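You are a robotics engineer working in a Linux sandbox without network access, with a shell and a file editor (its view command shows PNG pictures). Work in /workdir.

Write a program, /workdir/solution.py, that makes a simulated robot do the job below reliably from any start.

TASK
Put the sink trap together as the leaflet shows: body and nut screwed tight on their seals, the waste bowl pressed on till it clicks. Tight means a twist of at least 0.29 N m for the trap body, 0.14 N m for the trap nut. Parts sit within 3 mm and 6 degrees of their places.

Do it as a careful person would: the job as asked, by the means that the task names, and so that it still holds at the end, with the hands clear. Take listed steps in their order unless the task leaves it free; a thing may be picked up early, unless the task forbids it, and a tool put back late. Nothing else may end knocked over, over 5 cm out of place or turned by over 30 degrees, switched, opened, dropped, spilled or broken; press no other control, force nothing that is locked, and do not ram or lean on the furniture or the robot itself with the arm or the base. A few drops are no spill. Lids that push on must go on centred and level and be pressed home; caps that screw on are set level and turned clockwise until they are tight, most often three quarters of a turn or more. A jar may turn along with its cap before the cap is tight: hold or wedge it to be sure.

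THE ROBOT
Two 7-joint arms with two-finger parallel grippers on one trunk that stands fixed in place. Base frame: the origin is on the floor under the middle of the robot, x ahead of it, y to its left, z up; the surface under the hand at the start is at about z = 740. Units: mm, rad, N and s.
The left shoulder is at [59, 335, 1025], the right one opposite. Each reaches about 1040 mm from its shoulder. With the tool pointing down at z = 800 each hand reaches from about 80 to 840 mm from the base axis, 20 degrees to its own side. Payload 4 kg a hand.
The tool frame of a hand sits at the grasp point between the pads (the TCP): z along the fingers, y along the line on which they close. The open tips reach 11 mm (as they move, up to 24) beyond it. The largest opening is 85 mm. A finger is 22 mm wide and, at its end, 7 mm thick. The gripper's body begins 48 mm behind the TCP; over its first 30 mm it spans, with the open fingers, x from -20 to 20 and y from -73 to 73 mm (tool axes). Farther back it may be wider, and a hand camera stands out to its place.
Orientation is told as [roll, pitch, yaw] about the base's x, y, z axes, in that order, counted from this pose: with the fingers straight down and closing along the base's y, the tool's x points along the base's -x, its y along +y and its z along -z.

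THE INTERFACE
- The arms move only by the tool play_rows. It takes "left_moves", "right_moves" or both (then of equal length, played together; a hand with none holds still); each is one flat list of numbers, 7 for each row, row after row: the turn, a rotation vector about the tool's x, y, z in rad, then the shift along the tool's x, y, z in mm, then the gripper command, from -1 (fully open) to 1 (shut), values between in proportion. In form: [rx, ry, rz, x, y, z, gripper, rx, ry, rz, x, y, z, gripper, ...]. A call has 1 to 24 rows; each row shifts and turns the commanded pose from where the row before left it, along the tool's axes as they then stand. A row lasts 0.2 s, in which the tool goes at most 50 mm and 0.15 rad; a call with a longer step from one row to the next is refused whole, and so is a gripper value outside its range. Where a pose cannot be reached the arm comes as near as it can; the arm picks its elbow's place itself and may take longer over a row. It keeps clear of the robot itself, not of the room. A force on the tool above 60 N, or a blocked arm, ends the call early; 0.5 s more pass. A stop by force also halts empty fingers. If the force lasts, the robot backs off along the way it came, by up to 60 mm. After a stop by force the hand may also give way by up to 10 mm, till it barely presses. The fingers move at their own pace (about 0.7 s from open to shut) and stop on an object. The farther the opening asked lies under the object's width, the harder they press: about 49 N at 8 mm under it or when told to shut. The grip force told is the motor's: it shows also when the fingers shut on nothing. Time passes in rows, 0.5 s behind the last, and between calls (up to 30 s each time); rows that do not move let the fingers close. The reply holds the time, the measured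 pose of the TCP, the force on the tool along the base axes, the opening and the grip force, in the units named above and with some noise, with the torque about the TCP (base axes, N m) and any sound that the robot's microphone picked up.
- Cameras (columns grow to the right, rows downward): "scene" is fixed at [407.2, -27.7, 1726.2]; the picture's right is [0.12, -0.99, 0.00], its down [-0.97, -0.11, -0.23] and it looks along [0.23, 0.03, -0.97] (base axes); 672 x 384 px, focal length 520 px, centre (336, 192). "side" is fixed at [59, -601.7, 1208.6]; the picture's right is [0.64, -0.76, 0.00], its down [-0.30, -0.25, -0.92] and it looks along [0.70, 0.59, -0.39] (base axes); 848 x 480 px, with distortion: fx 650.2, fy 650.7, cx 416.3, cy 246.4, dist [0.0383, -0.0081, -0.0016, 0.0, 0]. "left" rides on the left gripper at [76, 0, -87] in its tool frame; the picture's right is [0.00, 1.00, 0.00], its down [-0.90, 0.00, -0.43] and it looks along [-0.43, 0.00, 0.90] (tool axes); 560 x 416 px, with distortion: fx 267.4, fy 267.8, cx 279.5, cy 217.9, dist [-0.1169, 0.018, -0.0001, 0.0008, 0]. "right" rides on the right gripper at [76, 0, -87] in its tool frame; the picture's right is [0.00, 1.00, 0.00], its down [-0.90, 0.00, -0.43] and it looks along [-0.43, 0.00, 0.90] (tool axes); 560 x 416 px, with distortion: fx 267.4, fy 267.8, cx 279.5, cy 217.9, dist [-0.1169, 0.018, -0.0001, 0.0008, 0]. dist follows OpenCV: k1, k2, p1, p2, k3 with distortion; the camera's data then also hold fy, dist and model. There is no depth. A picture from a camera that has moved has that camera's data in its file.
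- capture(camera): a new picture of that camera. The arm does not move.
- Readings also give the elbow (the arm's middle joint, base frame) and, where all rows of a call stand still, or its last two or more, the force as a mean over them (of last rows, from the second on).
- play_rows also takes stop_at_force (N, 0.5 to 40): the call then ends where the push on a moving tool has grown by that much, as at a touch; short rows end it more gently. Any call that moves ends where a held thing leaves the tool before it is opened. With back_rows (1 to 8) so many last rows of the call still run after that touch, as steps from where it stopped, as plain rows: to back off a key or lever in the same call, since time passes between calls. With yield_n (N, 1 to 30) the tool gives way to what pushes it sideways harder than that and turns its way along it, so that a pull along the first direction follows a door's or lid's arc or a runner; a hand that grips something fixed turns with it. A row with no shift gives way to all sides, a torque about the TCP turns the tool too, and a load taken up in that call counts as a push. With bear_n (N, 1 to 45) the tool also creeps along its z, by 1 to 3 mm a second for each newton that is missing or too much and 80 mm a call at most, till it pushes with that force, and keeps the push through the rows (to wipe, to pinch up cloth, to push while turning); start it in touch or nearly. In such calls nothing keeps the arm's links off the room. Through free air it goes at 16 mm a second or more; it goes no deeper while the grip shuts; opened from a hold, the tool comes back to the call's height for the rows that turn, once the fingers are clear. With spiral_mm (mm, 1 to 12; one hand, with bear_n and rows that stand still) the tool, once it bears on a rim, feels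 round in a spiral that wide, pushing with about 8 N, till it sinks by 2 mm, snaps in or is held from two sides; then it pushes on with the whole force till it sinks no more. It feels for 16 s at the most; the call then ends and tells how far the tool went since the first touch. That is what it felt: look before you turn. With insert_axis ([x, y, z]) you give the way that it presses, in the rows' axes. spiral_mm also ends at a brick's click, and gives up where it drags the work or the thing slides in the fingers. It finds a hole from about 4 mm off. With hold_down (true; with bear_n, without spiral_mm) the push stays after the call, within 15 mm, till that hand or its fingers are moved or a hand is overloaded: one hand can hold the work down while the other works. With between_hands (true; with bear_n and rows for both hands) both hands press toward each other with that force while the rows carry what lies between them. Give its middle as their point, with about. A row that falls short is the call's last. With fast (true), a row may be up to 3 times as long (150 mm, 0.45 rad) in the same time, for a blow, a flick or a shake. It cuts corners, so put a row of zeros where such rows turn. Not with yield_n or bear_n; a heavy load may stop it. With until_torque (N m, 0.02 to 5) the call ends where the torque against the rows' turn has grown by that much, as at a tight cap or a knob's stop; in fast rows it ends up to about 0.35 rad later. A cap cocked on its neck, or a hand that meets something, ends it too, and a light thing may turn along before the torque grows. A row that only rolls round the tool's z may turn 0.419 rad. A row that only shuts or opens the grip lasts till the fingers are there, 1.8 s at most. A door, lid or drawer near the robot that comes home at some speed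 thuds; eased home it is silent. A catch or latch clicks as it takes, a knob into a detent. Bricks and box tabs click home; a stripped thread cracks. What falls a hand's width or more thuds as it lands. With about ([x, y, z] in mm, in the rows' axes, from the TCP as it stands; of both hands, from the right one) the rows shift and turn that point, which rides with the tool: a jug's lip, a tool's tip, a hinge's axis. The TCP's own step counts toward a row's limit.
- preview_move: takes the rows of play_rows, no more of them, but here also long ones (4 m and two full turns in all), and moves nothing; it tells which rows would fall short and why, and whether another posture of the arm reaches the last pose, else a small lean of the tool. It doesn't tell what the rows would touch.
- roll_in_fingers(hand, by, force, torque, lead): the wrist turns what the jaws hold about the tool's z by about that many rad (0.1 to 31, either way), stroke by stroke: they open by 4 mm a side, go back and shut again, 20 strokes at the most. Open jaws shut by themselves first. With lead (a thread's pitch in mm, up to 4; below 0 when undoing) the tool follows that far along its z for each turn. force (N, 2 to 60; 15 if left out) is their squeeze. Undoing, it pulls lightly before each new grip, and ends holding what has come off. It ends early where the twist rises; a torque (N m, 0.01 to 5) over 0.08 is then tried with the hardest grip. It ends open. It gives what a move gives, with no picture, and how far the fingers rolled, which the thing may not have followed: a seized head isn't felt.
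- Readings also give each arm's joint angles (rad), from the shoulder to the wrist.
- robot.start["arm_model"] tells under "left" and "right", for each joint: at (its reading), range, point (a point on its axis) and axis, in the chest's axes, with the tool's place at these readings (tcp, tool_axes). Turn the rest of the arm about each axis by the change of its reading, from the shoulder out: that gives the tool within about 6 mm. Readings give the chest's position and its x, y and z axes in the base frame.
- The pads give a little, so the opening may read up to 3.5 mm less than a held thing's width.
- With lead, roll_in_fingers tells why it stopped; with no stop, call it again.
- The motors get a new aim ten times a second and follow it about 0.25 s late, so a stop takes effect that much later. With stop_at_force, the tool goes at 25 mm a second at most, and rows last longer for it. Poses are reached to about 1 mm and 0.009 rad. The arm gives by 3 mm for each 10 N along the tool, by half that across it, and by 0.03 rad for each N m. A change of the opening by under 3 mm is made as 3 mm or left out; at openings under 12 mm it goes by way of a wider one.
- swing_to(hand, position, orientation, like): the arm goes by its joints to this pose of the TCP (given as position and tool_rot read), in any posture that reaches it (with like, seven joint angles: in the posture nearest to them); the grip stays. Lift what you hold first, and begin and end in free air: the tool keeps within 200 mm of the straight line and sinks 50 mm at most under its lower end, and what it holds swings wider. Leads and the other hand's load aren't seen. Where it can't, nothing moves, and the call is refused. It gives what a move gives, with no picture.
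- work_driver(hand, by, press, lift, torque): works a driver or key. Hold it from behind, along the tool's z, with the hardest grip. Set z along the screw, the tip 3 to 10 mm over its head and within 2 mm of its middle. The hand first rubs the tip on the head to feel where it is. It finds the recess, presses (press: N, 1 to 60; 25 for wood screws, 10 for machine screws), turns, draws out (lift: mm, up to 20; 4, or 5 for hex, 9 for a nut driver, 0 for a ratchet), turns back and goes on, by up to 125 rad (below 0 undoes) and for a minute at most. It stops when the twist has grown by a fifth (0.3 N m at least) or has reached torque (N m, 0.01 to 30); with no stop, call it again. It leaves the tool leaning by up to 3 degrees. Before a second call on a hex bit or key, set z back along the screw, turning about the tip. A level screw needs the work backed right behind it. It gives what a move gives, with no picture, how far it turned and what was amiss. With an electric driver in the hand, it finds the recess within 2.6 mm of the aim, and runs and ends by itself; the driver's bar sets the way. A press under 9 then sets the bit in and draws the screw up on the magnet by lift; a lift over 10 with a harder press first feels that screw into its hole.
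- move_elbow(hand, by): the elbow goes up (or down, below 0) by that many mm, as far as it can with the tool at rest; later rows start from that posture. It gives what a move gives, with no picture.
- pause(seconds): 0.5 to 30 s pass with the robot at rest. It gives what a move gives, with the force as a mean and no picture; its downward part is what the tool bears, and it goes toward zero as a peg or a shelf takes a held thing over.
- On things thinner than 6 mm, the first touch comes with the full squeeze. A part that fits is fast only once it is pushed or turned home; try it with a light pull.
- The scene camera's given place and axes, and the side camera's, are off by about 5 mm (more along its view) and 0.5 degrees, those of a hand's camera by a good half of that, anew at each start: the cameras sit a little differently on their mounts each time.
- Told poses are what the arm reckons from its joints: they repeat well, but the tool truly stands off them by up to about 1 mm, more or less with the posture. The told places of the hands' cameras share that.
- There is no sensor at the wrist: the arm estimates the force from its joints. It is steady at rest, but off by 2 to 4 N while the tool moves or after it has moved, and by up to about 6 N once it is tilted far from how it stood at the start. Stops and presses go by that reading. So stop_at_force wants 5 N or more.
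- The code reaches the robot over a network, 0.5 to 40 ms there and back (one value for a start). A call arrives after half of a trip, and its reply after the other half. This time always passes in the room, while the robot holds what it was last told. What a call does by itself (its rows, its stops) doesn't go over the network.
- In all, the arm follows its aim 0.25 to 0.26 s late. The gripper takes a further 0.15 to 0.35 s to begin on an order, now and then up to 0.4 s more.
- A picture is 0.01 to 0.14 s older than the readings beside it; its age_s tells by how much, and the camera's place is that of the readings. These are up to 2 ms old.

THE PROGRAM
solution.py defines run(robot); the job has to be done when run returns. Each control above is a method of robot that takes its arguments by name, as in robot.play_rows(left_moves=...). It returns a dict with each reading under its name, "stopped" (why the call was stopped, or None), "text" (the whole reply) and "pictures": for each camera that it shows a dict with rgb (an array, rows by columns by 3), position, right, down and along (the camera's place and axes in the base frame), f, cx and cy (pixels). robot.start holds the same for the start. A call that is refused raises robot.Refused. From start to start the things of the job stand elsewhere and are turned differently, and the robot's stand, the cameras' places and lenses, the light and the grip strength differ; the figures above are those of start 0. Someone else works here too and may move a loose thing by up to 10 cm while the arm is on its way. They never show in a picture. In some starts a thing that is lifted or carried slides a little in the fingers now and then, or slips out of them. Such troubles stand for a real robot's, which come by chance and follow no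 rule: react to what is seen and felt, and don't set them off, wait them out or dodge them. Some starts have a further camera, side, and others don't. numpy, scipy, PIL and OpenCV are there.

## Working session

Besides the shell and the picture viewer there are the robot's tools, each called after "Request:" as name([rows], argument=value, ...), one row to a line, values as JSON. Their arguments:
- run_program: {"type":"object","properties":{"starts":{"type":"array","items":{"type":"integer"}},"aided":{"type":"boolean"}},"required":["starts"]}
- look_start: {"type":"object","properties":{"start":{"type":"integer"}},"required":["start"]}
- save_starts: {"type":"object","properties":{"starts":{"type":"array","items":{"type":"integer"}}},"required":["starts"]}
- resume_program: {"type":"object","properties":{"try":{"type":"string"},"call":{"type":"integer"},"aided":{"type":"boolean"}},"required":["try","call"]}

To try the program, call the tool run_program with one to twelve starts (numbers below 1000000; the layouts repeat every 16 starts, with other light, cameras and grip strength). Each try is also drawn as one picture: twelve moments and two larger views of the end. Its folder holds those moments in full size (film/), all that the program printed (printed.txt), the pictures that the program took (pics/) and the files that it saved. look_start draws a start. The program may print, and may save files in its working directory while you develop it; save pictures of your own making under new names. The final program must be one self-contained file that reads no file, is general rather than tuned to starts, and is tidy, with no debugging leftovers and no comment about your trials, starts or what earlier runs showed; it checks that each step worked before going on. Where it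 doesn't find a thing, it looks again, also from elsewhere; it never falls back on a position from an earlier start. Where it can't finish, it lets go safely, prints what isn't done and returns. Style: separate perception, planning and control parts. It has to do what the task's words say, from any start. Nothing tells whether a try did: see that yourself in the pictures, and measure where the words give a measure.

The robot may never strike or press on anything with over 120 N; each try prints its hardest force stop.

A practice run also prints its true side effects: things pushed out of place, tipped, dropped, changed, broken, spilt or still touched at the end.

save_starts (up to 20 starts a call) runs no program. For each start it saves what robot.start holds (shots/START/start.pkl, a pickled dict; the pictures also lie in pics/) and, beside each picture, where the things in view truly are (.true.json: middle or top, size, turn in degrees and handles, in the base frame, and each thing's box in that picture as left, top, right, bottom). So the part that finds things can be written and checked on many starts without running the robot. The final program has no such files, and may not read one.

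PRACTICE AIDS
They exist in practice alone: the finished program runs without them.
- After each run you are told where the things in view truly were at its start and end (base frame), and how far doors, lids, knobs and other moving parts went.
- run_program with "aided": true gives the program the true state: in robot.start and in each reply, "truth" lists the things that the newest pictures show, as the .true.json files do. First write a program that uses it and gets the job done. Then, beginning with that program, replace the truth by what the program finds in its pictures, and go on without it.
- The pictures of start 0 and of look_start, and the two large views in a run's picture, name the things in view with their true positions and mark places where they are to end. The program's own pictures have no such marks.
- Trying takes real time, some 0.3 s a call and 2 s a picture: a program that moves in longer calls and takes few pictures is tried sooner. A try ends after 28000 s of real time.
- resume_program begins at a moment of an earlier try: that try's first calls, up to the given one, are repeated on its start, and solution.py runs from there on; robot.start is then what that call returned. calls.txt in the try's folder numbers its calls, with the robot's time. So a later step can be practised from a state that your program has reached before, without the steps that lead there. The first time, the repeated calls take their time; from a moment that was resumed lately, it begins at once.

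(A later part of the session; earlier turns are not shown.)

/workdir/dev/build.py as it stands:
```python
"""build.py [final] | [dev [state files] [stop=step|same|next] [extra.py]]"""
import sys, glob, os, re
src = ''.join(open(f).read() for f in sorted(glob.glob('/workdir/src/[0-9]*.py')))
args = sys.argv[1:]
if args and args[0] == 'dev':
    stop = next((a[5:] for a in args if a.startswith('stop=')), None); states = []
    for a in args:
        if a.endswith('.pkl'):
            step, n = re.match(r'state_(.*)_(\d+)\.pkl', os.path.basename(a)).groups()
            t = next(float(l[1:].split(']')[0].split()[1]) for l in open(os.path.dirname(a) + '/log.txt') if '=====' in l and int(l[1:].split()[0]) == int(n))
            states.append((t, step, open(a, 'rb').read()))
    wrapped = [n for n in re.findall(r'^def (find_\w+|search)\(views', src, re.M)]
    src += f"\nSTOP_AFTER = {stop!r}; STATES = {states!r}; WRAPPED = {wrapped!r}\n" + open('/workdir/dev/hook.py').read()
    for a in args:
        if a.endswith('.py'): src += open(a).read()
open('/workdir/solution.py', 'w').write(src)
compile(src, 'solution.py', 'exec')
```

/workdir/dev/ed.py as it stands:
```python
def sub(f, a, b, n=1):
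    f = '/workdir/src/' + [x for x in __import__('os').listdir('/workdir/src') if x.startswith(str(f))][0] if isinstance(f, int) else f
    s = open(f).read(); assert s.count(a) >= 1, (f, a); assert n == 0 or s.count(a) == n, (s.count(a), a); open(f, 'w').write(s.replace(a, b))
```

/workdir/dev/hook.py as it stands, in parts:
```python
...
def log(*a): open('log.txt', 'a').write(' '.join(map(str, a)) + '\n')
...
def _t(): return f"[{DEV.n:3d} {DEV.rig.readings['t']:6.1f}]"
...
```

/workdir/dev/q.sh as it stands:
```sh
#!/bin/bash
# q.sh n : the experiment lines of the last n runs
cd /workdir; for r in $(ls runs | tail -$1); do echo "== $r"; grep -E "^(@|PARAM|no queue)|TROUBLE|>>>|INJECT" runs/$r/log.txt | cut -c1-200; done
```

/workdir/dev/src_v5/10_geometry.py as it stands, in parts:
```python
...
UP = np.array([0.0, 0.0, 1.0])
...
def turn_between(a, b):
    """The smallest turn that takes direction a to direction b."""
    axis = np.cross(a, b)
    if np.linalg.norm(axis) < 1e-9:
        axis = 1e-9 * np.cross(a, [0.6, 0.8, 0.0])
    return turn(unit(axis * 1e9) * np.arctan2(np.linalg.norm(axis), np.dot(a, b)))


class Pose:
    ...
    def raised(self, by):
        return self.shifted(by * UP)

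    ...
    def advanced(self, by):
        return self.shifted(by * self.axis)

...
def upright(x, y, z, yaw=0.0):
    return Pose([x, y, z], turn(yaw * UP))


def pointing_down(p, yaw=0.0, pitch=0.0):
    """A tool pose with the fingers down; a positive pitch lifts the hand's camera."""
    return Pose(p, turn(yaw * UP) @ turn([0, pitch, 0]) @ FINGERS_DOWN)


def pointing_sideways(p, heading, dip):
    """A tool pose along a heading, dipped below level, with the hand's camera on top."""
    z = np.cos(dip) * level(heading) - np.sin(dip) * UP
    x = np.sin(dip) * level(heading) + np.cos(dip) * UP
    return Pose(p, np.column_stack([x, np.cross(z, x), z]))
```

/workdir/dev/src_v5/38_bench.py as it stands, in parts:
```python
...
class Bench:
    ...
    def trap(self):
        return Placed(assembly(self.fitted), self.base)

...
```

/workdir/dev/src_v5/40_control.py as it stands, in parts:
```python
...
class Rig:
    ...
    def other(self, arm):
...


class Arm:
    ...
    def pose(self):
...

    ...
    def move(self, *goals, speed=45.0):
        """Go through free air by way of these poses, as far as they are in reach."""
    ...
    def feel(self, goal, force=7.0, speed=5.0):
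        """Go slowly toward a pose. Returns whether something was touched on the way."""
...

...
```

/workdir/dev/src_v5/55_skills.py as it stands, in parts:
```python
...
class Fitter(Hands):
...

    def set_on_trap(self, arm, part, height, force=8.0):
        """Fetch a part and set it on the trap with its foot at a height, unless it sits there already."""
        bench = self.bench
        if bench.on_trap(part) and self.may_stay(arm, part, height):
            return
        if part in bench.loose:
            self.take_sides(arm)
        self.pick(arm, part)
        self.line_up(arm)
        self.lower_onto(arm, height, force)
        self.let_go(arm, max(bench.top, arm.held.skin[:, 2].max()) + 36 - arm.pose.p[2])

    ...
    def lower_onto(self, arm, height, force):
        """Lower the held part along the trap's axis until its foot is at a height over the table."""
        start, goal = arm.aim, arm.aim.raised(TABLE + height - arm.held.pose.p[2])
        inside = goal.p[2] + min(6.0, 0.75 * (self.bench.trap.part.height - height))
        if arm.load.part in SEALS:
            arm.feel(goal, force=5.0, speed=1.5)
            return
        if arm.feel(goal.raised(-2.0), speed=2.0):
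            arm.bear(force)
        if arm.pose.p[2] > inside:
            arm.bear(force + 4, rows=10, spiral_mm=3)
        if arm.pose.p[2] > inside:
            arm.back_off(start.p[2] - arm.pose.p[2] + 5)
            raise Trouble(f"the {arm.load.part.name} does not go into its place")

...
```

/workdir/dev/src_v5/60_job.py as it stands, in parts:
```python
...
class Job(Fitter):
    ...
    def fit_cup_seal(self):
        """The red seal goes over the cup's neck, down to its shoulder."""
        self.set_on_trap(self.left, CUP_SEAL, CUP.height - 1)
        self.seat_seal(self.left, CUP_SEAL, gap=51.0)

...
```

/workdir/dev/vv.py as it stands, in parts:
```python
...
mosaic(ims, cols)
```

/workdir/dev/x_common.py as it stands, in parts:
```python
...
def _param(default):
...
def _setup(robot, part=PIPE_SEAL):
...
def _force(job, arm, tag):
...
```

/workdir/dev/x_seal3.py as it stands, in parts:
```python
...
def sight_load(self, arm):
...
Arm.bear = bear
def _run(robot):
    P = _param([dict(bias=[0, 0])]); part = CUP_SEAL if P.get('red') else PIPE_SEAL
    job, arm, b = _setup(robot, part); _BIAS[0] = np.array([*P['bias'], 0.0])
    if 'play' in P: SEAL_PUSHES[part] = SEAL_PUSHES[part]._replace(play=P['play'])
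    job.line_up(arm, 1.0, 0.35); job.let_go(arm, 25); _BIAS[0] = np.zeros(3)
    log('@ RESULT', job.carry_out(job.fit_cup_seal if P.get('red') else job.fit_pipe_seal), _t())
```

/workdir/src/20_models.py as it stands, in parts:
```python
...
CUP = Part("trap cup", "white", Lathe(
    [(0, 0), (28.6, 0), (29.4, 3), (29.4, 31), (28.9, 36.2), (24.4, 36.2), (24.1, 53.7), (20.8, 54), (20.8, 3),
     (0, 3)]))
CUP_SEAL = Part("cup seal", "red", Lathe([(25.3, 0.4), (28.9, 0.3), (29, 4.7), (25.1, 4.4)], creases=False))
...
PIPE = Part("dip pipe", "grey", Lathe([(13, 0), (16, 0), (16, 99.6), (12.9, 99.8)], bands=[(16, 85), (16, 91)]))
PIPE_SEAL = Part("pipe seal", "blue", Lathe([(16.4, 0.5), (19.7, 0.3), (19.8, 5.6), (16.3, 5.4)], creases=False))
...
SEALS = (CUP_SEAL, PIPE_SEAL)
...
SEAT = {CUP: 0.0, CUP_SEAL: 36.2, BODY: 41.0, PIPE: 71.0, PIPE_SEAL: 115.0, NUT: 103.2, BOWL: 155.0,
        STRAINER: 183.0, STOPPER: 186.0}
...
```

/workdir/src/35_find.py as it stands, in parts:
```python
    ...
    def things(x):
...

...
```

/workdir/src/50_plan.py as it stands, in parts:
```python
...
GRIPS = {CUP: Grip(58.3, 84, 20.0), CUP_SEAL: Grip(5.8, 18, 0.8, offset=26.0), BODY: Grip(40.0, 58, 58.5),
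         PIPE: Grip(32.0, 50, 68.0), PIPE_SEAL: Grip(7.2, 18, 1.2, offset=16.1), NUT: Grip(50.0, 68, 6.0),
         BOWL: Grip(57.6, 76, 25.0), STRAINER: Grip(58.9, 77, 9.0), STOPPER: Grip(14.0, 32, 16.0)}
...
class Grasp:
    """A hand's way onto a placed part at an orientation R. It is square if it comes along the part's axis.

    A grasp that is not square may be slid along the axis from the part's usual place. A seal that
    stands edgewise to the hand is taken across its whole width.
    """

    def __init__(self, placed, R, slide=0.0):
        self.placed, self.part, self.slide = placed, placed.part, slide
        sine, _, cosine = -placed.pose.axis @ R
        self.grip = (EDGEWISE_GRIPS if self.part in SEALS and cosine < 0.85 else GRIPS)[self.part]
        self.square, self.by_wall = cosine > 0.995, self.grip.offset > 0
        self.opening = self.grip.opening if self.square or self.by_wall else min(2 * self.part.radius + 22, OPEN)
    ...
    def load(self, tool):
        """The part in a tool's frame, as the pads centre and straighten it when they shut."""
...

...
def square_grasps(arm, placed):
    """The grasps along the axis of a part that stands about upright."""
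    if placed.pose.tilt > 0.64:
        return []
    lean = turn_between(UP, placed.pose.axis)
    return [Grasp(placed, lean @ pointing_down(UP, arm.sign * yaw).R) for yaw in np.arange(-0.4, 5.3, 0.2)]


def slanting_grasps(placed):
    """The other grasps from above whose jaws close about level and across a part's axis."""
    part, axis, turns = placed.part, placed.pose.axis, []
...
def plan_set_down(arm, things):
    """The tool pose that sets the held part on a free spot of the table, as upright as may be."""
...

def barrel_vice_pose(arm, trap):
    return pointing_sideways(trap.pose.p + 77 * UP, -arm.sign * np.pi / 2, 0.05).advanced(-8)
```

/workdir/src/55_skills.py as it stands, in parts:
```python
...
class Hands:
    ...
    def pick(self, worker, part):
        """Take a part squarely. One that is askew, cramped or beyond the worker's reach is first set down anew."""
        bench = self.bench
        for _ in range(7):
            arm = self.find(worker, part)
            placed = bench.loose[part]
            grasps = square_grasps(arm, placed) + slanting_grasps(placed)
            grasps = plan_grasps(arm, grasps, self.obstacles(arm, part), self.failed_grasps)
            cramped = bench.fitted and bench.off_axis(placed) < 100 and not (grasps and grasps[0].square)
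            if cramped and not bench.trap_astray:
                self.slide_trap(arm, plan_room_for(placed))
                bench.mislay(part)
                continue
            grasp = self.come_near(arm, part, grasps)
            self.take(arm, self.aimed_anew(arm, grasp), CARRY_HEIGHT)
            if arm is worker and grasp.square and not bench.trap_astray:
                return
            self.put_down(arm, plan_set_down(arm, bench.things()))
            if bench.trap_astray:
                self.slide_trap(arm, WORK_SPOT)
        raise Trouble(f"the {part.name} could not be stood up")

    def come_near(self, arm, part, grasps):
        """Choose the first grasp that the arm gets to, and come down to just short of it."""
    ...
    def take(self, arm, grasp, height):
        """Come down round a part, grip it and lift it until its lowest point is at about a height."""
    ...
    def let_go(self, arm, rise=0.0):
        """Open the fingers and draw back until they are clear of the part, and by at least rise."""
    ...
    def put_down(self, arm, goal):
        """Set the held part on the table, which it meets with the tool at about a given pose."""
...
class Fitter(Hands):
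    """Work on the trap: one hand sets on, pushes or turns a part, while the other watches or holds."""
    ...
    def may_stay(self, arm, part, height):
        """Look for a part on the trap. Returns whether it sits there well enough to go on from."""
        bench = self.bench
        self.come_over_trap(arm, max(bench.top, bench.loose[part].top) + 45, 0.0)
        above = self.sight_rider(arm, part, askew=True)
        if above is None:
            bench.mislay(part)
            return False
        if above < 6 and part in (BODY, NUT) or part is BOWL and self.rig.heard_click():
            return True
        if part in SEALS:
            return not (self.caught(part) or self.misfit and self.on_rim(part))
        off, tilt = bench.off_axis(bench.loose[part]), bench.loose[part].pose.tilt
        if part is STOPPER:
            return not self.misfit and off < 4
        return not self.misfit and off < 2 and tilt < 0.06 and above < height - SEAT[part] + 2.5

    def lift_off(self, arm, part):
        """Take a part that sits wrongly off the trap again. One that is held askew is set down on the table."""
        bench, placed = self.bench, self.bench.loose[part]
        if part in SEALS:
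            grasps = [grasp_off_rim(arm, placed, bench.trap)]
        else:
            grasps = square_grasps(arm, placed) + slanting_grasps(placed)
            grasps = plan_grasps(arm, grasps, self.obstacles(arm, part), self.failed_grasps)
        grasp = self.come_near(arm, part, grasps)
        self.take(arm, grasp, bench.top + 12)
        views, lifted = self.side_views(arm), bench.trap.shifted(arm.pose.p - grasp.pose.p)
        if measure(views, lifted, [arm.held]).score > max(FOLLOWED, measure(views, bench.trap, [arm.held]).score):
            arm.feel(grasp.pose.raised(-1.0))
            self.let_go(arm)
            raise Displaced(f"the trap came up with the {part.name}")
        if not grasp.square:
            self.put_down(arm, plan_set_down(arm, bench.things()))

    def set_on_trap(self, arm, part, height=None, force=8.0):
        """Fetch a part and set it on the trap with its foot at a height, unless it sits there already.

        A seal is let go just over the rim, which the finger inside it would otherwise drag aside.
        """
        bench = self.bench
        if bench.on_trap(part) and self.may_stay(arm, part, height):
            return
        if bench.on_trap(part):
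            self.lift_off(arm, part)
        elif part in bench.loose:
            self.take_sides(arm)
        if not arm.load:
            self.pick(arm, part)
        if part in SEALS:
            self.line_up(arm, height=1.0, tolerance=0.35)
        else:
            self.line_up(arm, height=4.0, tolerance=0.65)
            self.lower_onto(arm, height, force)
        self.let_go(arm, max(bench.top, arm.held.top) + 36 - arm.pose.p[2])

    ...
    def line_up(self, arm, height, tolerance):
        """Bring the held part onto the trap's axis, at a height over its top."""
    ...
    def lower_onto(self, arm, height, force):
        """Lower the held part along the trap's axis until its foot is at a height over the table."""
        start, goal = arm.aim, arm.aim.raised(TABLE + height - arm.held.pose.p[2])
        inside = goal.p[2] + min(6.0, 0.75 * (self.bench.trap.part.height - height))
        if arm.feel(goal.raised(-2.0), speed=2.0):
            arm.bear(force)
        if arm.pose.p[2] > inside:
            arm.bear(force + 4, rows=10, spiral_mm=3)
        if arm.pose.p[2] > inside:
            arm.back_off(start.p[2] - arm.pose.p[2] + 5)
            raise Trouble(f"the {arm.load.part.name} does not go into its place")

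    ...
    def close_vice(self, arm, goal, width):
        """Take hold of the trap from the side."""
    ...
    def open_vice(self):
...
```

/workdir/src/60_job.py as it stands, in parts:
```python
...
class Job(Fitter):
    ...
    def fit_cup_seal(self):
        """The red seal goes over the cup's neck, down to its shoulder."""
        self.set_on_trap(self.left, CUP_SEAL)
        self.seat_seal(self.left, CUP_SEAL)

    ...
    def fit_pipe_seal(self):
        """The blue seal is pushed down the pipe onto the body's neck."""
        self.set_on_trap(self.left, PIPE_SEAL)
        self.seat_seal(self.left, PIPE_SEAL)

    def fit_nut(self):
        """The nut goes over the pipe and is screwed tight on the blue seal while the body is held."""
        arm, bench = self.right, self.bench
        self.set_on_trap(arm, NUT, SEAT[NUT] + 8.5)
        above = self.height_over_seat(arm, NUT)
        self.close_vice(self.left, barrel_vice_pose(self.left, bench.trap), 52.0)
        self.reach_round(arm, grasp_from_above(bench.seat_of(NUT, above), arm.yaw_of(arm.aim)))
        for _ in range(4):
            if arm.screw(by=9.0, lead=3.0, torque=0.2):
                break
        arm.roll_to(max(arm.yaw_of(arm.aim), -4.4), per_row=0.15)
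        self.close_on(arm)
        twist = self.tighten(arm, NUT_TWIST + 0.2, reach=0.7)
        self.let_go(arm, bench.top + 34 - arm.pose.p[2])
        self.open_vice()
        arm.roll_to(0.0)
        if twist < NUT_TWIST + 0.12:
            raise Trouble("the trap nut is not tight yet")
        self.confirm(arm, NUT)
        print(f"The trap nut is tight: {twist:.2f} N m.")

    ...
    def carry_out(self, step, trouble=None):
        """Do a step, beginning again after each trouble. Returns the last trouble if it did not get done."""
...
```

```bash
cd /workdir; sed -n 1,60p runs/066_start105/log.txt | grep -v "^@" | cut -c1-220 | head -24; sed 's/ j\[.*//' runs/066_start105/moves.txt | sed -n 8,34p | cut -c1-180; ls runs/066_start105/v*.pkl | head -24 | xargs -n1 basename | tr '\n' ' '
```

```text
PARAM {'bias': [0, 1.7]}
[289  465.6]   _and_load 288l,289r 0.9s: trap 0.65 [420.   -0.1 739.9] tilt0.0 sp-89 err[ 0.  -0.1 -0.1] tt0 || seal 0.67 [419.8   1.7 924.5] tilt0.9 err[ 0.8 -0.3 -0.7] tt0
[294  469.2]   _and_load 293l,294r 0.8s: trap 0.64 [420.   -0.3 740. ] tilt0.0 sp-89 err[-0.  -0.3 -0. ] tt0 || seal 0.68 [420.5   1.4 911.5] tilt0.9 err[ 0.5 -0.6 -0.7] tt1
[297  470.8]   _and_load 296l,297r 0.8s: trap 0.66 [420.2  -0.3 740. ] tilt0.0 sp-89 err[ 0.2 -0.3 -0. ] tt0 || seal 0.70 [420.3   1.5 911.4] tilt0.4 err[ 0.3 -0.5 -0.8] tt2
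[302  475.4]   and_rider 301l,302r 1.2s: trap 0.66 [420.2  -0.3 740. ] tilt0.0 sp-89 err[ 0.2 -0.3 -0. ] tt0 || seal 0.76 [420.3   1.3 908.5] tilt3.5 err[ 0.2 -0.5 -0.7] tt3
[317  501.3]   _and_load 316l,317r 0.9s: trap 0.42 [421.6   1.  740. ] tilt0.0 sp-91 err[ 0.6 -0.  -0. ] tt0 || seal 0.67 [420.1  -0.3 922.5] tilt0.4 err[ 1.1 -0.3 -1.7] tt3
[322  504.9]   _and_load 321l,322r 0.8s: trap 0.47 [422.1   1.9 739.8] tilt0.0 sp-91 err[ 1.1 -1.1 -0.2] tt0 || seal 0.65 [421.2   0.8 912.5] tilt0.3 err[ 0.2 -0.2 -0.7] tt3
[329  509.6]   _and_load 328l,329r 0.8s: trap 0.48 [422.4   3.3 739.8] tilt0.0 sp-92 err[ 1.4 -0.7 -0.2] tt0 || seal 0.68 [422.7   2.1 912. ] tilt0.5 err[ 0.7 -1.  -0.2] tt3
[334  512.7]   _and_load 333l,334r 0.9s: trap 0.49 [422.1   3.6 739.8] tilt0.0 sp-91 err[ 1.1 -0.4 -0.2] tt0 || seal 0.70 [421.8   3.6 911.7] tilt0.6 err[-0.2 -0.5 -0.5] tt2
[338  516.2]   and_rider 337l,338r 0.7s: trap 0.51 [421.    3.7 739.9] tilt0.0 sp-91 err[ 0.  -0.3 -0.1] tt0 || seal 0.76 [420.6   2.  908.7] tilt3.7 err[ 0.6 -0.1 -0.5] tt3
[338  516.2] >>> fit pipe seal: the pipe seal does not go down to its seat
[343  520.0]   and_rider 342l,343r 1.2s: trap 0.51 [421.8   3.7 739.9] tilt0.0 sp-91 err[ 0.8 -0.3 -0.1] tt0 || seal 0.78 [421.1   2.  908.6] tilt3.2 err[ 1.1 -0.1 -0.6] tt3
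[355  530.6]   _and_load 354l,355r 0.9s: trap 0.47 [422.4   4.3 739.8] tilt0.0 sp-91 err[ 1.4  0.3 -0.2] tt0 || seal 0.68 [423.    3.1 922.1] tilt0.6 err[ 1.  -1.  -1.1] tt3
[364  537.2]   _and_load 363l,364r 0.8s: trap 0.48 [422.1   4.6 739.9] tilt0.0 sp-91 err[ 1.1 -0.4 -0.1] tt0 || seal 0.68 [421.2   3.9 912.4] tilt0.5 err[ 0.3 -0.1 -0.8] tt2
[368  539.6]   _and_load 367l,368r 0.8s: trap 0.50 [422.7   4.5 739.8] tilt0.0 sp-91 err[ 0.7 -0.5 -0.2] tt0 || seal 0.72 [422.1   4.7 912.2] tilt1.1 err[ 0.1 -0.3  0. ] tt2
[373  542.7]   _and_load 372l,373r 0.8s: trap 0.47 [422.7   3.1 739.8] tilt0.0 sp-91 err[ 0.7  0.1 -0.2] tt0 || seal 0.73 [422.1   4.5 911.8] tilt0.1 err[ 0.1 -0.5 -0.4] tt1
[376  544.3]   _and_load 375l,376r 0.9s: trap 0.48 [423.4   2.2 739.8] tilt0.0 sp-92 err[ 0.4  0.2 -0.2] tt0 || seal 0.72 [422.7   3.2 911.3] tilt0.2 err[-0.3  0.1  0.1] tt1
[383  549.2]   _and_load 382l,383r 0.8s: trap 0.45 [425.1   1.2 740. ] tilt0.0 sp-92 err[ 1.1  0.2 -0. ] tt0 || seal 0.70 [423.9   2.1 911.6] tilt0.2 err[ 0.9  0.1 -0.6] tt1
[389  553.0]   _and_load 388l,389r 0.8s: trap 0.49 [424.9   1.  739.9] tilt0.0 sp-93 err[ 0.9 -1.  -0.1] tt0 || seal 0.71 [424.8   1.3 913. ] tilt0.2 err[-0.2 -0.7 -0.2] tt1
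[393  556.4]   and_rider 392l,393r 0.9s: trap 0.53 [424.9   0.9 740. ] tilt0.0 sp-93 err[ 0.9 -1.1 -0. ] tt0 || seal 0.78 [425.2  -0.9 908.7] tilt2.9 err[ 0.2 -1.  -0.5] tt3
[393  556.4] >>> fit pipe seal: the pipe seal does not go down to its seat
[398  560.4]   and_rider 397l,398r 1.1s: trap 0.54 [424.7   1.2 740. ] tilt0.0 sp-92 err[ 0.7 -0.8 -0. ] tt0 || seal 0.78 [425.   -0.6 908.6] tilt2.8 err[-0.  -0.8 -0.6] tt3
[410  570.1]   _and_load 409l,410r 0.8s: trap 0.48 [425.2   2.7 739.9] tilt0.0 sp-93 err[ 1.2 -0.3 -0.1] tt0 || seal 0.68 [425.4   0.8 922.5] tilt0.6 err[ 0.4 -0.2 -0.7] tt3
[415  573.6]   _and_load 414l,415r 0.9s: trap 0.49 [424.6   4.2 739.8] tilt0.0 sp-92 err[ 0.6 -0.8 -0.2] tt0 || seal 0.71 [424.7   2.9 912. ] tilt1.0 err[ 0.7 -0.1 -1.2] tt3
[300  475.4] play l n3  [420.2, -1.0, 961.8] [0.005, 0.003, -0.002] F[1.6, 3.1, 1.8] T0.12 g17.9  
[304  481.1] play l n19  [420.6, -7.7, 961.7] [0.005, 0.002, 1.675] F[1.6, 1.3, 0.6] T0.01 g17.9  
[305  485.2] play l n18  [421.0, -14.9, 961.4] [0.0, -0.002, -3.07] F[1.1, 1.8, 0.4] T0.03 g17.9  
[306  486.0] play l n1 {'stop_at_force': 10.0} [421.1, -14.9, 960.6] [0.0, -0.003, -3.07] F[0.9, 2.8, -1.0] T0.15 g17.9  
[307  486.7] play l n1  [422.2, -14.3, 960.5] [0.0, -0.003, -3.07] F[1.3, 2.8, -1.1] T0.1 g17.9  
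[308  487.5] play l n1  [420.7, -14.9, 961.7] [0.0, -0.002, -3.07] F[0.9, 3.4, -0.3] T0.08 g17.9  
[309  489.0] play l n5 {'stop_at_force': 7.0} [421.9, -14.2, 936.3] [0.0, -0.003, -3.07] F[0.4, 3.3, 1.6] T0.06 g17.9  
[310  490.5] play l n1  [421.8, -14.3, 936.3] [-0.003, 0.005, -3.07] F[0.0, 1.1, 2.2] T0.01 g7.2  
[311  491.9] play l n4  [421.4, -14.1, 949.1] [-0.003, 0.005, -3.07] F[0.8, 1.8, -2.2] T-0.04 g7.2  
[314  497.0] play l n19  [420.5, 1.5, 948.1] [0.0, 0.004, 1.541] F[0.6, 1.8, 0.9] T0.08 g7.2  
[315  501.3] play l n19  [419.7, 16.2, 950.5] [0.0, 0.005, 0.007] F[2.3, 0.5, -1.1] T-0.08 g7.2  
[318  503.5] play l n3  [422.2, 17.5, 940.1] [-0.005, 0.016, 0.0] F[1.4, 1.6, 1.5] T0.11 g7.2  
[319  504.2] play l n1  [422.2, 17.6, 940.7] [0.0, 0.007, 0.0] F[-0.6, 1.3, 1.6] T0.13 g7.2  
[320  504.9] play l n1  [421.4, 17.7, 939.9] [-0.004, 0.016, 0.0] F[-0.2, 0.7, 0.8] T-0.01 g7.2  
[323  506.6] play l n1  [421.9, 18.8, 938.7] [-0.005, 0.016, 0.0] F[-0.4, 1.3, 0.8] T0.04 g7.2  
[324  507.4] play l n1  [421.7, 18.8, 940.3] [0.004, 0.019, 0.0] F[0.6, -0.2, 0.4] T-0.07 g7.2  
[325  508.1] play l n1  [422.7, 19.2, 938.7] [0.004, 0.021, 0.0] F[1.5, 0.9, 0.6] T0.03 g7.2  
[326  508.8] play l n1  [422.4, 18.4, 940.6] [-0.005, 0.016, 0.0] F[2.2, 4.7, 1.4] T-0.03 g7.2  
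[327  509.6] play l n1  [422.7, 18.8, 939.0] [-0.005, 0.016, 0.0] F[0.5, 2.9, -0.2] T0.07 g7.2  
[330  511.2] play l n1  [422.5, 19.8, 939.3] [-0.008, 0.024, 0.0] F[1.5, 1.6, 1.0] T0.05 g7.2  
[331  512.0] play l n1  [422.7, 20.7, 939.4] [-0.017, 0.021, 0.0] F[2.3, 3.1, 1.8] T0.07 g7.2  
[332  512.7] play l n1  [422.5, 20.3, 938.7] [-0.016, 0.021, 0.0] F[3.7, 1.0, 3.1] T-0.01 g7.2  
[335  514.9] play l n1  [422.6, 20.5, 939.0] [-0.01, 0.023, 0.0] F[1.4, 2.0, 1.8] T0.08 g17.9  
[336  516.2] play l n4  [423.4, 20.5, 963.0] [-0.012, 0.021, 0.0] F[1.6, 2.0, 1.4] T0.09 g17.9  
[339  517.9] play l n2  [422.8, 20.6, 971.1] [-0.012, 0.021, 0.0] F[2.5, 2.4, 0.2] T0.18 g17.9  
[340  518.6] play l n1  [422.8, 20.5, 970.8] [-0.011, 0.023, 0.0] F[2.6, 2.3, 0.1] T0.17 g17.9  
[341  520.0] play l n4  [421.3, 4.1, 959.7] [-0.002, 0.002, 0.0] F[0.5, 1.1, 0.5] T0.32 g17.9  
v288l.pkl v289r.pkl v293l.pkl v294r.pkl v296l.pkl v297r.pkl v301l.pkl v302r.pkl v312l.pkl v313r.pkl v316l.pkl v317r.pkl v321l.pkl v322r.pkl v328l.pkl v329r.pkl v333l.pkl v334r.pkl v337l.pkl v338r.pkl v342l.pkl v343r.pkl v351l.pkl v352r.pkl 
```

```bash
cd /workdir; python3 dev/vv.py z890 r75 c4 066_ 301 302 312 313 316 317 337 338
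```

```text
(no output)
```

View /workdir/view/a.png

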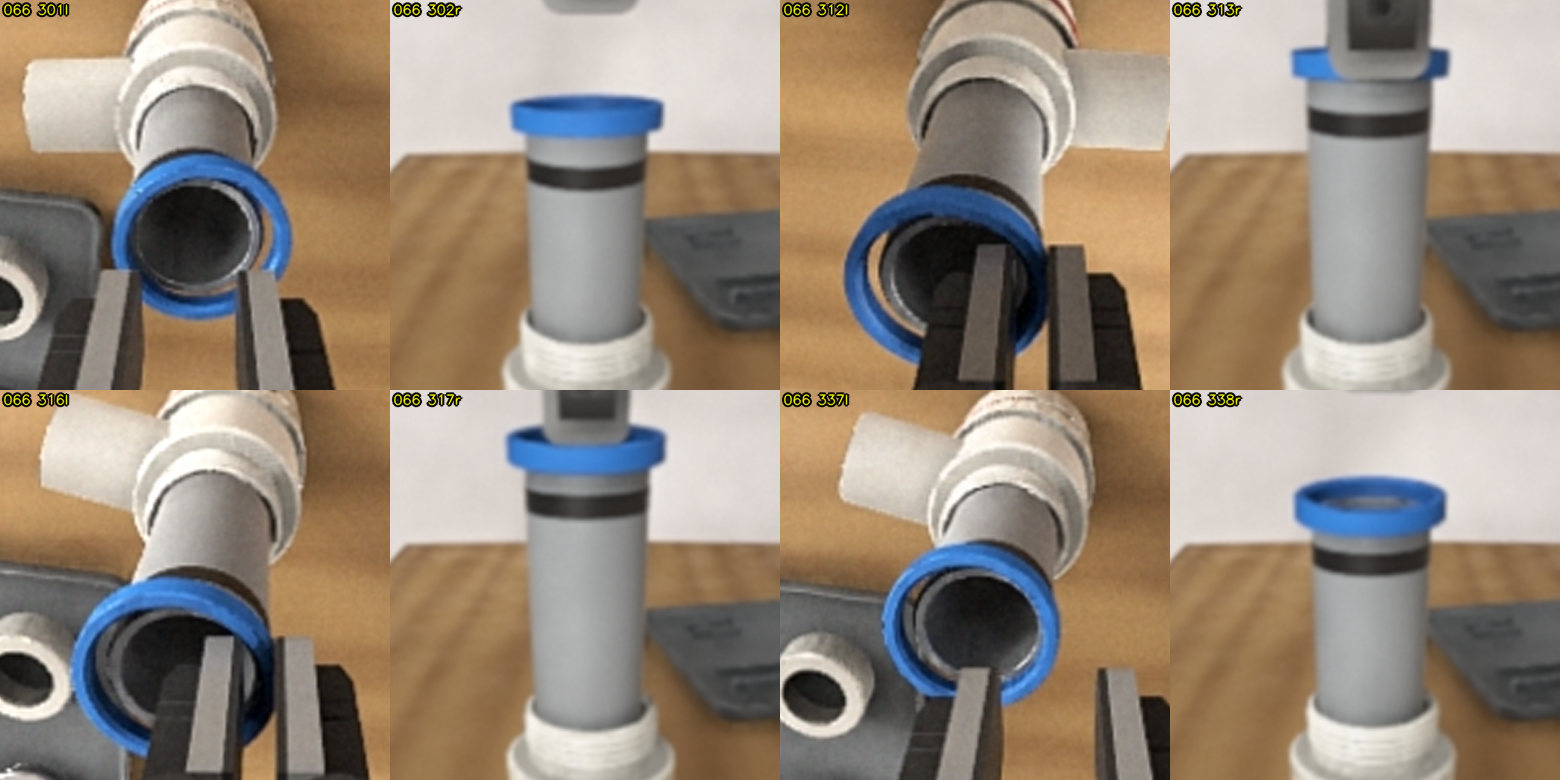

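```bash
cd /workdir; cat > /tmp/e2.py <<'EOF'
exec(open('/workdir/dev/ed.py').read())
sub(50, '''    """The grasps along the axis of a part that stands about upright."""
    if placed.pose.tilt > 0.64:
        return []
    lean = turn_between(UP, placed.pose.axis)
    return [Grasp(placed, lean @ pointing_down(UP, arm.sign * yaw).R) for yaw in np.arange(-0.4, 5.3, 0.2)]
''', '''    """The grasps along the axis of a part that stands about upright.

    The pipe seal is held high, so that it clings to the pipe before the finger inside it meets the rim.
    """
    if placed.pose.tilt > 0.64:
        return []
    lean, slide = turn_between(UP, placed.pose.axis), 1.5 * (placed.part is PIPE_SEAL and placed.pose.tilt < 0.1)
    return [Grasp(placed, lean @ pointing_down(UP, arm.sign * yaw).R, slide) for yaw in np.arange(-0.4, 5.3, 0.2)]
''')
sub(50, "    A grasp that is not square may be slid along the axis from the part's usual place. A seal that\n    stands edgewise to the hand is taken across its whole width.",
        "    It may be slid along the axis from the part's usual place. A seal that stands edgewise to the\n    hand is taken across its whole width.")
sub(50, """def barrel_vice_pose(arm, trap):
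    return pointing_sideways(trap.pose.p + 77 * UP, -arm.sign * np.pi / 2, 0.05).advanced(-8)
""", """def level_vice_pose(arm, trap, height):
    return pointing_sideways(trap.pose.p + height * UP, -arm.sign * np.pi / 2, 0.05).advanced(-8)
""")
sub(60, "barrel_vice_pose(self.left, bench.trap)", "level_vice_pose(self.left, bench.trap, 77.0)")
sub(55, """        grasp = self.come_near(arm, part, grasps)
        self.take(arm, grasp, bench.top + 12)
        views,""", """        grasp = self.come_near(arm, part, grasps)
        if part is PIPE_SEAL:
            holder = self.rig.other(arm)
            self.close_vice(holder, level_vice_pose(holder, bench.trap, 129.0), GRIPS[PIPE].width)
        self.take(arm, grasp, bench.top + 12)
        if self.vice:
            self.open_vice()
        views,""")
sub(55, '''        """Take a part that sits wrongly off the trap again. One that is held askew is set down on the table."""
''', '''        """Take a part that sits wrongly off the trap again. One that is held askew is set down on the table.

        The pipe seal clings to the loose pipe, so the other hand holds that meanwhile.
        """
''')
sub(55, '''    def set_on_trap(self, arm, part, height=None, force=8.0):
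        """Fetch a part and set it on the trap with its foot at a height, unless it sits there already.

        A seal is let go just over the rim, which the finger inside it would otherwise drag aside.
        """
''', '''    def set_on_trap(self, arm, part, height, force=8.0):
        """Fetch a part and set it on the trap with its foot at a height, unless it sits there already."""
''')
sub(55, """        if part in SEALS:
            self.line_up(arm, height=1.0, tolerance=0.35)
        else:
            self.line_up(arm, height=4.0, tolerance=0.65)
            self.lower_onto(arm, height, force)
""", """        self.line_up(arm, *((2.0, 0.4) if part is PIPE_SEAL else (4.0, 0.65)))
        self.lower_onto(arm, height, force)
""")
sub(55, """        if arm.feel(goal.raised(-2.0), speed=2.0):
""", """        if arm.load.part in SEALS:
            arm.feel(goal, force=5.0, speed=1.5)
            return
        if arm.feel(goal.raised(-2.0), speed=2.0):
""")
sub(60, "self.set_on_trap(self.left, CUP_SEAL)", "self.set_on_trap(self.left, CUP_SEAL, CUP.height - 1)")
sub(60, "self.set_on_trap(self.left, PIPE_SEAL)", "self.set_on_trap(self.left, PIPE_SEAL, SEAT[PIPE] + PIPE.height - 4)")
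EOF
python3 /tmp/e2.py; python3 - <<'EOF'
s = open('/workdir/dev/x_seal3.py').read()
s = s[:s.index('def _run')] + '''_lo = Fitter.lower_onto
def lower_onto(self, arm, *a):
    _lo(self, arm, *a); _force(self, arm, 'lowered'); keep = arm.load, self.bench.base
    try: self.sight_load(arm)
    except Trouble: pass
    arm.load, self.bench.base = keep; _BIAS[0] = np.zeros(3)
Fitter.lower_onto = lower_onto
def _run(robot):
    P = _param([dict(bias=[0, 0])]); part = PIPE_SEAL
    job, arm, b = _setup(robot, part); _BIAS[0] = np.array([*P['bias'], 0.0])
    if P.get('drop'): job.line_up(arm, 1.0, 0.35); job.let_go(arm, 25); _BIAS[0] = np.zeros(3)
    else: arm.move(arm.aim.raised(10)); job.put_down(arm, plan_set_down(arm, b.things()))
    log('@ RESULT', job.carry_out(job.fit_pipe_seal), _t())
'''
open('/workdir/dev/x_seal3.py', 'w').write(s)
EOF
echo '[{"bias":[0,1.7],"drop":1},{"bias":[0,1.2]},{"bias":[0,0]}]' > dev/queue.json
S="runs/055_start105/state_fit_pipe_seal_286.pkl runs/055_start104/state_fit_pipe_seal_294.pkl runs/055_start107/state_fit_pipe_seal_310.pkl"; python3 dev/build.py dev $S dev/x_common.py dev/x_seal3.py
```

```text
(no output)
```

Request:
resume_program(try="055_start105", call=281, aided=true)

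```text
start 105: the program ran to its end; ended at 569 s after 90 calls; force stops 0; side effects: none; picture: runs/069_start105/film.png
truly, at the start (base frame, mm): trap cup middle [587.0, 71.0, 767.0], turned 73.0 degrees; cup seal middle [547.0, 267.0, 754.0], turned -77.0 degrees; dip pipe middle [648.0, 276.0, 794.0], turned -77.0 degrees; pipe seal middle [526.0, 361.0, 755.0], turned -77.0 degrees; waste strainer middle [636.0, -116.0, 752.0], turned -97.0 degrees; waste stopper middle [529.0, -198.0, 760.0], turned -97.0 degrees; trap body middle [619.0, 366.0, 781.0], turned -77.0 degrees; trap nut middle [541.0, -102.0, 755.0], turned -97.0 degrees; waste bowl middle [625.0, -208.0, 765.0], turned -97.0 degrees; parts tray middle [583.0, 325.0, 746.0], turned -77.0 degrees; parts tray middle [583.0, -156.0, 746.0], turned -97.0 degrees
truly, at the end (base frame, mm): trap cup middle [420.0, 0.0, 767.0], turned 69.0 degrees; cup seal middle [421.0, -1.0, 779.0], turned -87.0 degrees; dip pipe middle [420.0, 0.0, 861.0], turned -79.0 degrees; pipe seal middle [420.0, 0.0, 858.0], turned 104.0 degrees; waste strainer middle [636.0, -116.0, 752.0], turned -97.0 degrees; waste stopper middle [529.0, -198.0, 760.0], turned -97.0 degrees; trap body middle [420.0, -14.0, 818.0], turned -89.0 degrees; trap nut middle [541.0, -102.0, 755.0], turned -97.0 degrees; waste bowl middle [625.0, -208.0, 765.0], turned -97.0 degrees; parts tray middle [583.0, -156.0, 746.0], turned -97.0 degrees; parts tray middle [583.0, 325.0, 746.0], turned -77.0 degrees
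```

Request:
resume_program(try="055_start104", call=289, aided=true)

```text
start 104: the program ran to its end; ended at 559 s after 88 calls; force stops 0; side effects: none; picture: runs/070_start104/film.png
truly, at the start (base frame, mm): trap cup middle [632.0, -28.0, 767.0], turned -149.0 degrees; cup seal middle [571.0, 190.0, 754.0], turned -109.0 degrees; dip pipe middle [662.0, 145.0, 794.0], turned -109.0 degrees; pipe seal middle [602.0, 281.0, 755.0], turned -109.0 degrees; waste strainer middle [678.0, -196.0, 752.0], turned -85.0 degrees; waste stopper middle [590.0, -297.0, 760.0], turned -85.0 degrees; trap body middle [684.0, 237.0, 781.0], turned -109.0 degrees; trap nut middle [582.0, -201.0, 755.0], turned -85.0 degrees; waste bowl middle [686.0, -287.0, 765.0], turned -85.0 degrees; parts tray middle [634.0, -245.0, 746.0], turned -85.0 degrees; parts tray middle [632.0, 220.0, 746.0], turned -109.0 degrees
truly, at the end (base frame, mm): trap cup middle [421.0, 0.0, 767.0], turned -126.0 degrees; cup seal middle [422.0, 0.0, 779.0], turned -85.0 degrees; dip pipe middle [421.0, -1.0, 861.0], turned -109.0 degrees; pipe seal middle [422.0, -1.0, 858.0], turned -93.0 degrees; waste strainer middle [678.0, -196.0, 752.0], turned -85.0 degrees; waste stopper middle [590.0, -297.0, 760.0], turned -85.0 degrees; trap body middle [421.0, -14.0, 818.0], turned -89.0 degrees; trap nut middle [582.0, -201.0, 755.0], turned -85.0 degrees; waste bowl middle [686.0, -287.0, 765.0], turned -85.0 degrees; parts tray middle [634.0, -245.0, 746.0], turned -85.0 degrees; parts tray middle [632.0, 220.0, 746.0], turned -109.0 degrees
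fit pipe seal: the pipe seal slipped out of the fingers
```

Request:
resume_program(try="055_start107", call=305, aided=true)

```text
start 107: the program ran to its end; ended at 566 s after 56 calls; force stops 0; side effects: none; picture: runs/071_start107/film.png
truly, at the start (base frame, mm): trap cup middle [652.0, 49.0, 767.0], turned -21.0 degrees; cup seal middle [647.0, 170.0, 754.0], turned -95.0 degrees; dip pipe middle [745.0, 147.0, 794.0], turned -95.0 degrees; pipe seal middle [655.0, 265.0, 755.0], turned -95.0 degrees; waste strainer middle [738.0, -168.0, 752.0], turned -84.0 degrees; waste stopper middle [652.0, -271.0, 760.0], turned -84.0 degrees; trap body middle [746.0, 242.0, 781.0], turned -95.0 degrees; trap nut middle [642.0, -175.0, 755.0], turned -84.0 degrees; waste bowl middle [747.0, -259.0, 765.0], turned -84.0 degrees; parts tray middle [695.0, -218.0, 746.0], turned -84.0 degrees
truly, at the end (base frame, mm): trap cup middle [421.0, 0.0, 767.0], turned -12.0 degrees; cup seal middle [421.0, 0.0, 779.0], turned -89.0 degrees; dip pipe middle [421.0, -1.0, 861.0], turned -94.0 degrees; pipe seal middle [421.0, -1.0, 858.0], turned -92.0 degrees; waste strainer middle [738.0, -168.0, 752.0], turned -84.0 degrees; waste stopper middle [652.0, -271.0, 760.0], turned -84.0 degrees; trap body middle [421.0, -14.0, 818.0], turned -89.0 degrees; trap nut middle [642.0, -175.0, 755.0], turned -84.0 degrees; waste bowl middle [747.0, -259.0, 765.0], turned -84.0 degrees; parts tray middle [695.0, -218.0, 746.0], turned -84.0 degrees; parts tray middle [699.0, 213.0, 746.0], turned -95.0 degrees
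```

```bash
cd /workdir; dev/q.sh 3 | head -90
```

```text
== 069_start105
PARAM {'bias': [0, 1.7], 'drop': 1}
@  held [-0.24, 1.76, 13.69] tilt 0.9 tips 15.24 gap 6.8
@  held [-0.45, 1.33, 0.96] tilt 0.2 tips 2.84 gap 6.8
@  held [0.04, 1.32, 0.37] tilt 0.7 tips 2.34 gap 6.8
@  rider [0.33, 1.31, 0.07] tilt 3.3 to 97 true [420.0, 2.0, 912.0] 3
@  held [0.69, -0.47, 10.87] tilt 0.8 tips 14.14 gap 6.8
@  held [0.4, -0.5, 1.73] tilt 0.5 tips 5.24 gap 6.8
@  held [-0.34, 0.25, 3.83] tilt 0.1 tips 6.65 gap 6.8
@  lowered pos [419.6, 16.6, 936.2] tips 0.95 F [0.5, 3.1, -0.1] gap 6.8
@  held [-0.16, -0.15, -2.21] tilt 0.6 tips 0.95 gap 6.8
@  rider [-0.43, 0.55, 0.74] tilt 1.5 to -114 true [419.0, 1.0, 912.0] 1
@    push 12 pos [421.1, -0.5, 937.6] tips 2.66 F [-0.3, 3.2, 12.6] gap 23.9
@    push 20 pos [421.3, -1.1, 934.8] tips -0.11 F [0.1, 4.0, 19.5] gap 24.3
@  rider [-0.21, 0.79, -3.57] tilt 1.0 to -127 true [420.0, 0.0, 908.0] 0
@    push 12 pos [420.4, -0.7, 933.7] tips -0.38 F [0.4, 3.7, 12.0] gap 34.6
@    push 20 pos [420.5, -0.8, 921.4] tips -12.63 F [0.7, 4.6, 15.0] gap 35.0
@    push 28 pos [420.7, -1.0, 890.5] tips -43.53 F [-1.0, 3.2, 16.5] gap 35.0
@    push 36 pos [421.1, -1.7, 883.3] tips -50.61 F [-2.4, 7.9, 34.8] gap 36.1
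@  rider [0.21, -0.31, -53.96] tilt 3.1 to 125 true [420.0, 0.0, 858.0] 0
@ RESULT None [376  568.9]
== 070_start104
PARAM {'bias': [0, 1.2]}
[309  476.7] >>> fit pipe seal: the pipe seal slipped out of the fingers
@  held [-1.91, 0.32, 13.77] tilt 1.6 tips 15.83 gap 7.3
@  held [0.03, 1.61, 1.65] tilt 1.2 tips 4.54 gap 7.3
@  held [-0.03, 1.62, 3.58] tilt 0.6 tips 5.93 gap 7.3
@  lowered pos [421.2, 16.1, 935.9] tips 0.63 F [-1.1, 0.5, 5.2] gap 7.3
@  held [0.06, 0.35, -1.66] tilt 0.1 tips 0.63 gap 7.3
@  rider [-0.18, 0.77, 0.79] tilt 0.4 to 125 true [421.0, 1.0, 912.0] 1
@    push 12 pos [421.7, -1.1, 934.8] tips -0.13 F [-0.6, 0.1, 11.1] gap 24.0
@  rider [0.26, 0.76, -3.53] tilt 0.8 to -102 true [421.0, 0.0, 908.0] 0
@    push 12 pos [422.0, -0.8, 930.0] tips -4.11 F [-1.3, 1.4, 10.6] gap 34.3
@    push 20 pos [421.6, -1.3, 904.8] tips -29.31 F [-0.9, 1.9, 9.1] gap 34.3
@    push 28 pos [421.5, -1.9, 883.3] tips -50.67 F [-4.0, 2.9, 28.8] gap 35.6
@  rider [0.21, -0.2, -54.26] tilt 1.8 to 109 true [422.0, -1.0, 858.0] 0
@ RESULT None [382  558.8]
== 071_start107
PARAM {'bias': [0, 0]}
@  held [2.7, -4.0, 13.33] tilt 0.0 tips 16.54 gap 6.8
@  held [0.04, 0.19, 1.82] tilt 0.6 tips 5.94 gap 6.8
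@  lowered pos [420.6, 15.1, 936.6] tips 1.34 F [-1.7, 0.8, 4.1] gap 6.8
@  held [0.36, -0.35, -2.23] tilt 0.5 tips 1.34 gap 6.8
@  rider [0.49, -0.58, -0.07] tilt 0.8 to -60 true [421.0, -1.0, 912.0] 1
@    push 12 pos [421.6, -1.0, 935.4] tips 0.5 F [-1.0, 2.0, 12.2] gap 24.5
@  rider [0.34, 0.05, -3.63] tilt 0.6 to -112 true [421.0, -1.0, 908.0] 0
@    push 12 pos [421.1, -1.4, 926.5] tips -7.64 F [-0.4, -0.5, 10.1] gap 34.0
@    push 20 pos [421.2, -1.4, 900.4] tips -33.74 F [-1.0, 1.2, 10.4] gap 34.0
@    push 28 pos [421.1, -2.1, 883.8] tips -50.21 F [-3.7, 4.1, 29.4] gap 35.2
@  rider [0.24, -0.55, -54.42] tilt 2.8 to 108 true [421.0, -1.0, 858.0] 0
@ RESULT None [366  566.2]
```

```bash
cd /workdir; grep -v "^@" runs/070_start104/log.txt | head -12 | cut -c1-260; sed 's/ j\[.*//' runs/070_start104/moves.txt | sed -n 1,14p | cut -c1-200; cat runs/055_start104/printed.txt | grep -c slipped
```

```text
PARAM {'bias': [0, 1.2]}
[301  466.0]   find_near 301l 0.0s: seal 0.78 [384.5 140.1 738.2] tilt0.0 err[ 0.5  0.1 -2. ] tt0
[305  472.2]   find_near 305l 0.0s: seal 0.60 [384.2 140.2 739.7] tilt0.0 err[ 0.2  0.2 -0.5] tt0
   ! [309  476.7] play l n5  [384.2, 156.5, 787.4] [0.005, 0.0, -0.003] F[-0.7, 0.5, 1.0] T-0.08 g0.0 stopped in row 5 (left hand): the held thing left the tool; the commanded pose is now the measured one 
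[309  476.7] >>> fit pipe seal: the pipe seal slipped out of the fingers
[319  486.5]   search 315l,317l,319l 4.1s: seal 0.79 [389.3 134.8 738.5] tilt0.0 err[ 0.3  0.8 -1.7] tt0 || seal 0.54 [388.2 135.4 744.6] tilt18.0 err[-0.8  0.5  4.3] tt0
[319  486.5]   d_leaning 315l,317l,319l 0.2s: seal 0.80 [389.5 134.7 738.8] tilt3.5 err[ 0.4  0.6 -1.4] tt0
[319  486.5]   d_leaning 315l,317l,319l 0.2s: seal 0.80 [389.5 134.7 739. ] tilt3.7 err[ 0.3  0.7 -1.2] tt0
[324  499.1]   find_near 324l 0.0s: seal 0.64 [390.3 134.  738.4] tilt0.0 err[ 1.3 -0.  -1.8] tt0
[331  508.1]   _and_load 330l,331r 0.8s: trap 0.63 [421.2  -0.1 740. ] tilt0.0 sp-89 err[ 0.2 -0.1 -0. ] tt0 || seal 0.61 [419.3   0.2 924.6] tilt1.6 err[ 0.3 -0.7 -0.6] tt1
[336  511.5]   _and_load 335l,336r 0.8s: trap 0.63 [421.4  -0.2 740.1] tilt0.0 sp-89 err[ 0.4 -0.2  0.1] tt0 || seal 0.63 [421.4   1.4 912.5] tilt1.2 err[ 0.4  0.3 -0.7] tt1
[340  513.7]   _and_load 339l,340r 0.9s: trap 0.62 [421.5  -0.2 739.9] tilt0.0 sp-89 err[ 0.5 -0.2 -0.1] tt0 || seal 0.61 [421.5   1.4 914.4] tilt0.6 err[0.4 0.4 0.2] tt0
[295  454.8] play l n2  [421.3, 16.6, 950.4] [0.026, 0.002, 0.0] F[-1.8, 0.9, 0.0] T0.0 g7.3  
[296  458.4] play l n15  [383.5, 154.7, 785.8] [-0.002, 0.0, 0.001] F[-0.4, 1.2, 0.3] T0.1 g7.3  
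[297  461.3] play l n12 {'stop_at_force': 7.0} [384.9, 155.8, 764.8] [-0.002, 0.002, 0.001] F[-1.0, 1.8, 5.5] T0.15 g7.3  
[298  462.8] play l n1  [384.6, 155.6, 764.8] [-0.002, 0.002, 0.003] F[-0.5, 0.9, 0.0] T0.15 g18.1  
[299  464.1] play l n4  [385.1, 156.7, 786.5] [-0.002, 0.0, 0.003] F[0.0, 1.5, -1.1] T0.0 g18.1  
[300  466.0] play l n7  [385.3, 138.7, 890.2] [-0.002, 0.002, 0.003] F[-0.3, 0.3, 0.7] T-0.12 g18.1  
[303  467.7] play l n2  [383.8, 155.8, 890.0] [-0.003, 0.002, 0.003] F[-1.4, 1.1, 0.4] T0.01 g18.1  
[304  472.2] play l n20 {'stop_at_force': 10.0} [383.4, 156.0, 791.6] [-0.002, 0.002, 0.001] F[0.0, 1.1, 0.9] T0.16 g18.1  
[306  472.9] play l n1  [383.8, 156.1, 792.1] [-0.002, 0.002, 0.003] F[0.0, 0.8, 0.8] T0.16 g18.1  
[307  474.4] play l n5 {'stop_at_force': 7.0} [384.2, 156.1, 767.4] [0.005, 0.0, -0.005] F[0.5, 0.5, 0.1] T0.0 g18.1  
[308  475.5] play l n1  [384.1, 156.1, 767.6] [0.005, 0.0, -0.005] F[0.0, 1.1, 1.1] T-0.02 g6.8  
[309  476.7] play l n5  [384.2, 156.5, 787.4] [0.005, 0.0, -0.003] F[-0.7, 0.5, 1.0] T-0.08 g0.0 stopped in row 5 (left hand): the held thing left the tool; the commanded pose is now the measured one 
[310  477.8] play l n1  [384.4, 156.5, 787.4] [0.005, -0.002, -0.003] F[-0.7, 0.5, 0.9] T-0.08 g18.1  
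[311  478.7] play l n2  [384.3, 156.1, 795.6] [0.005, -0.002, -0.003] F[-0.6, 0.4, 0.2] T0.02 g18.1  
0
```

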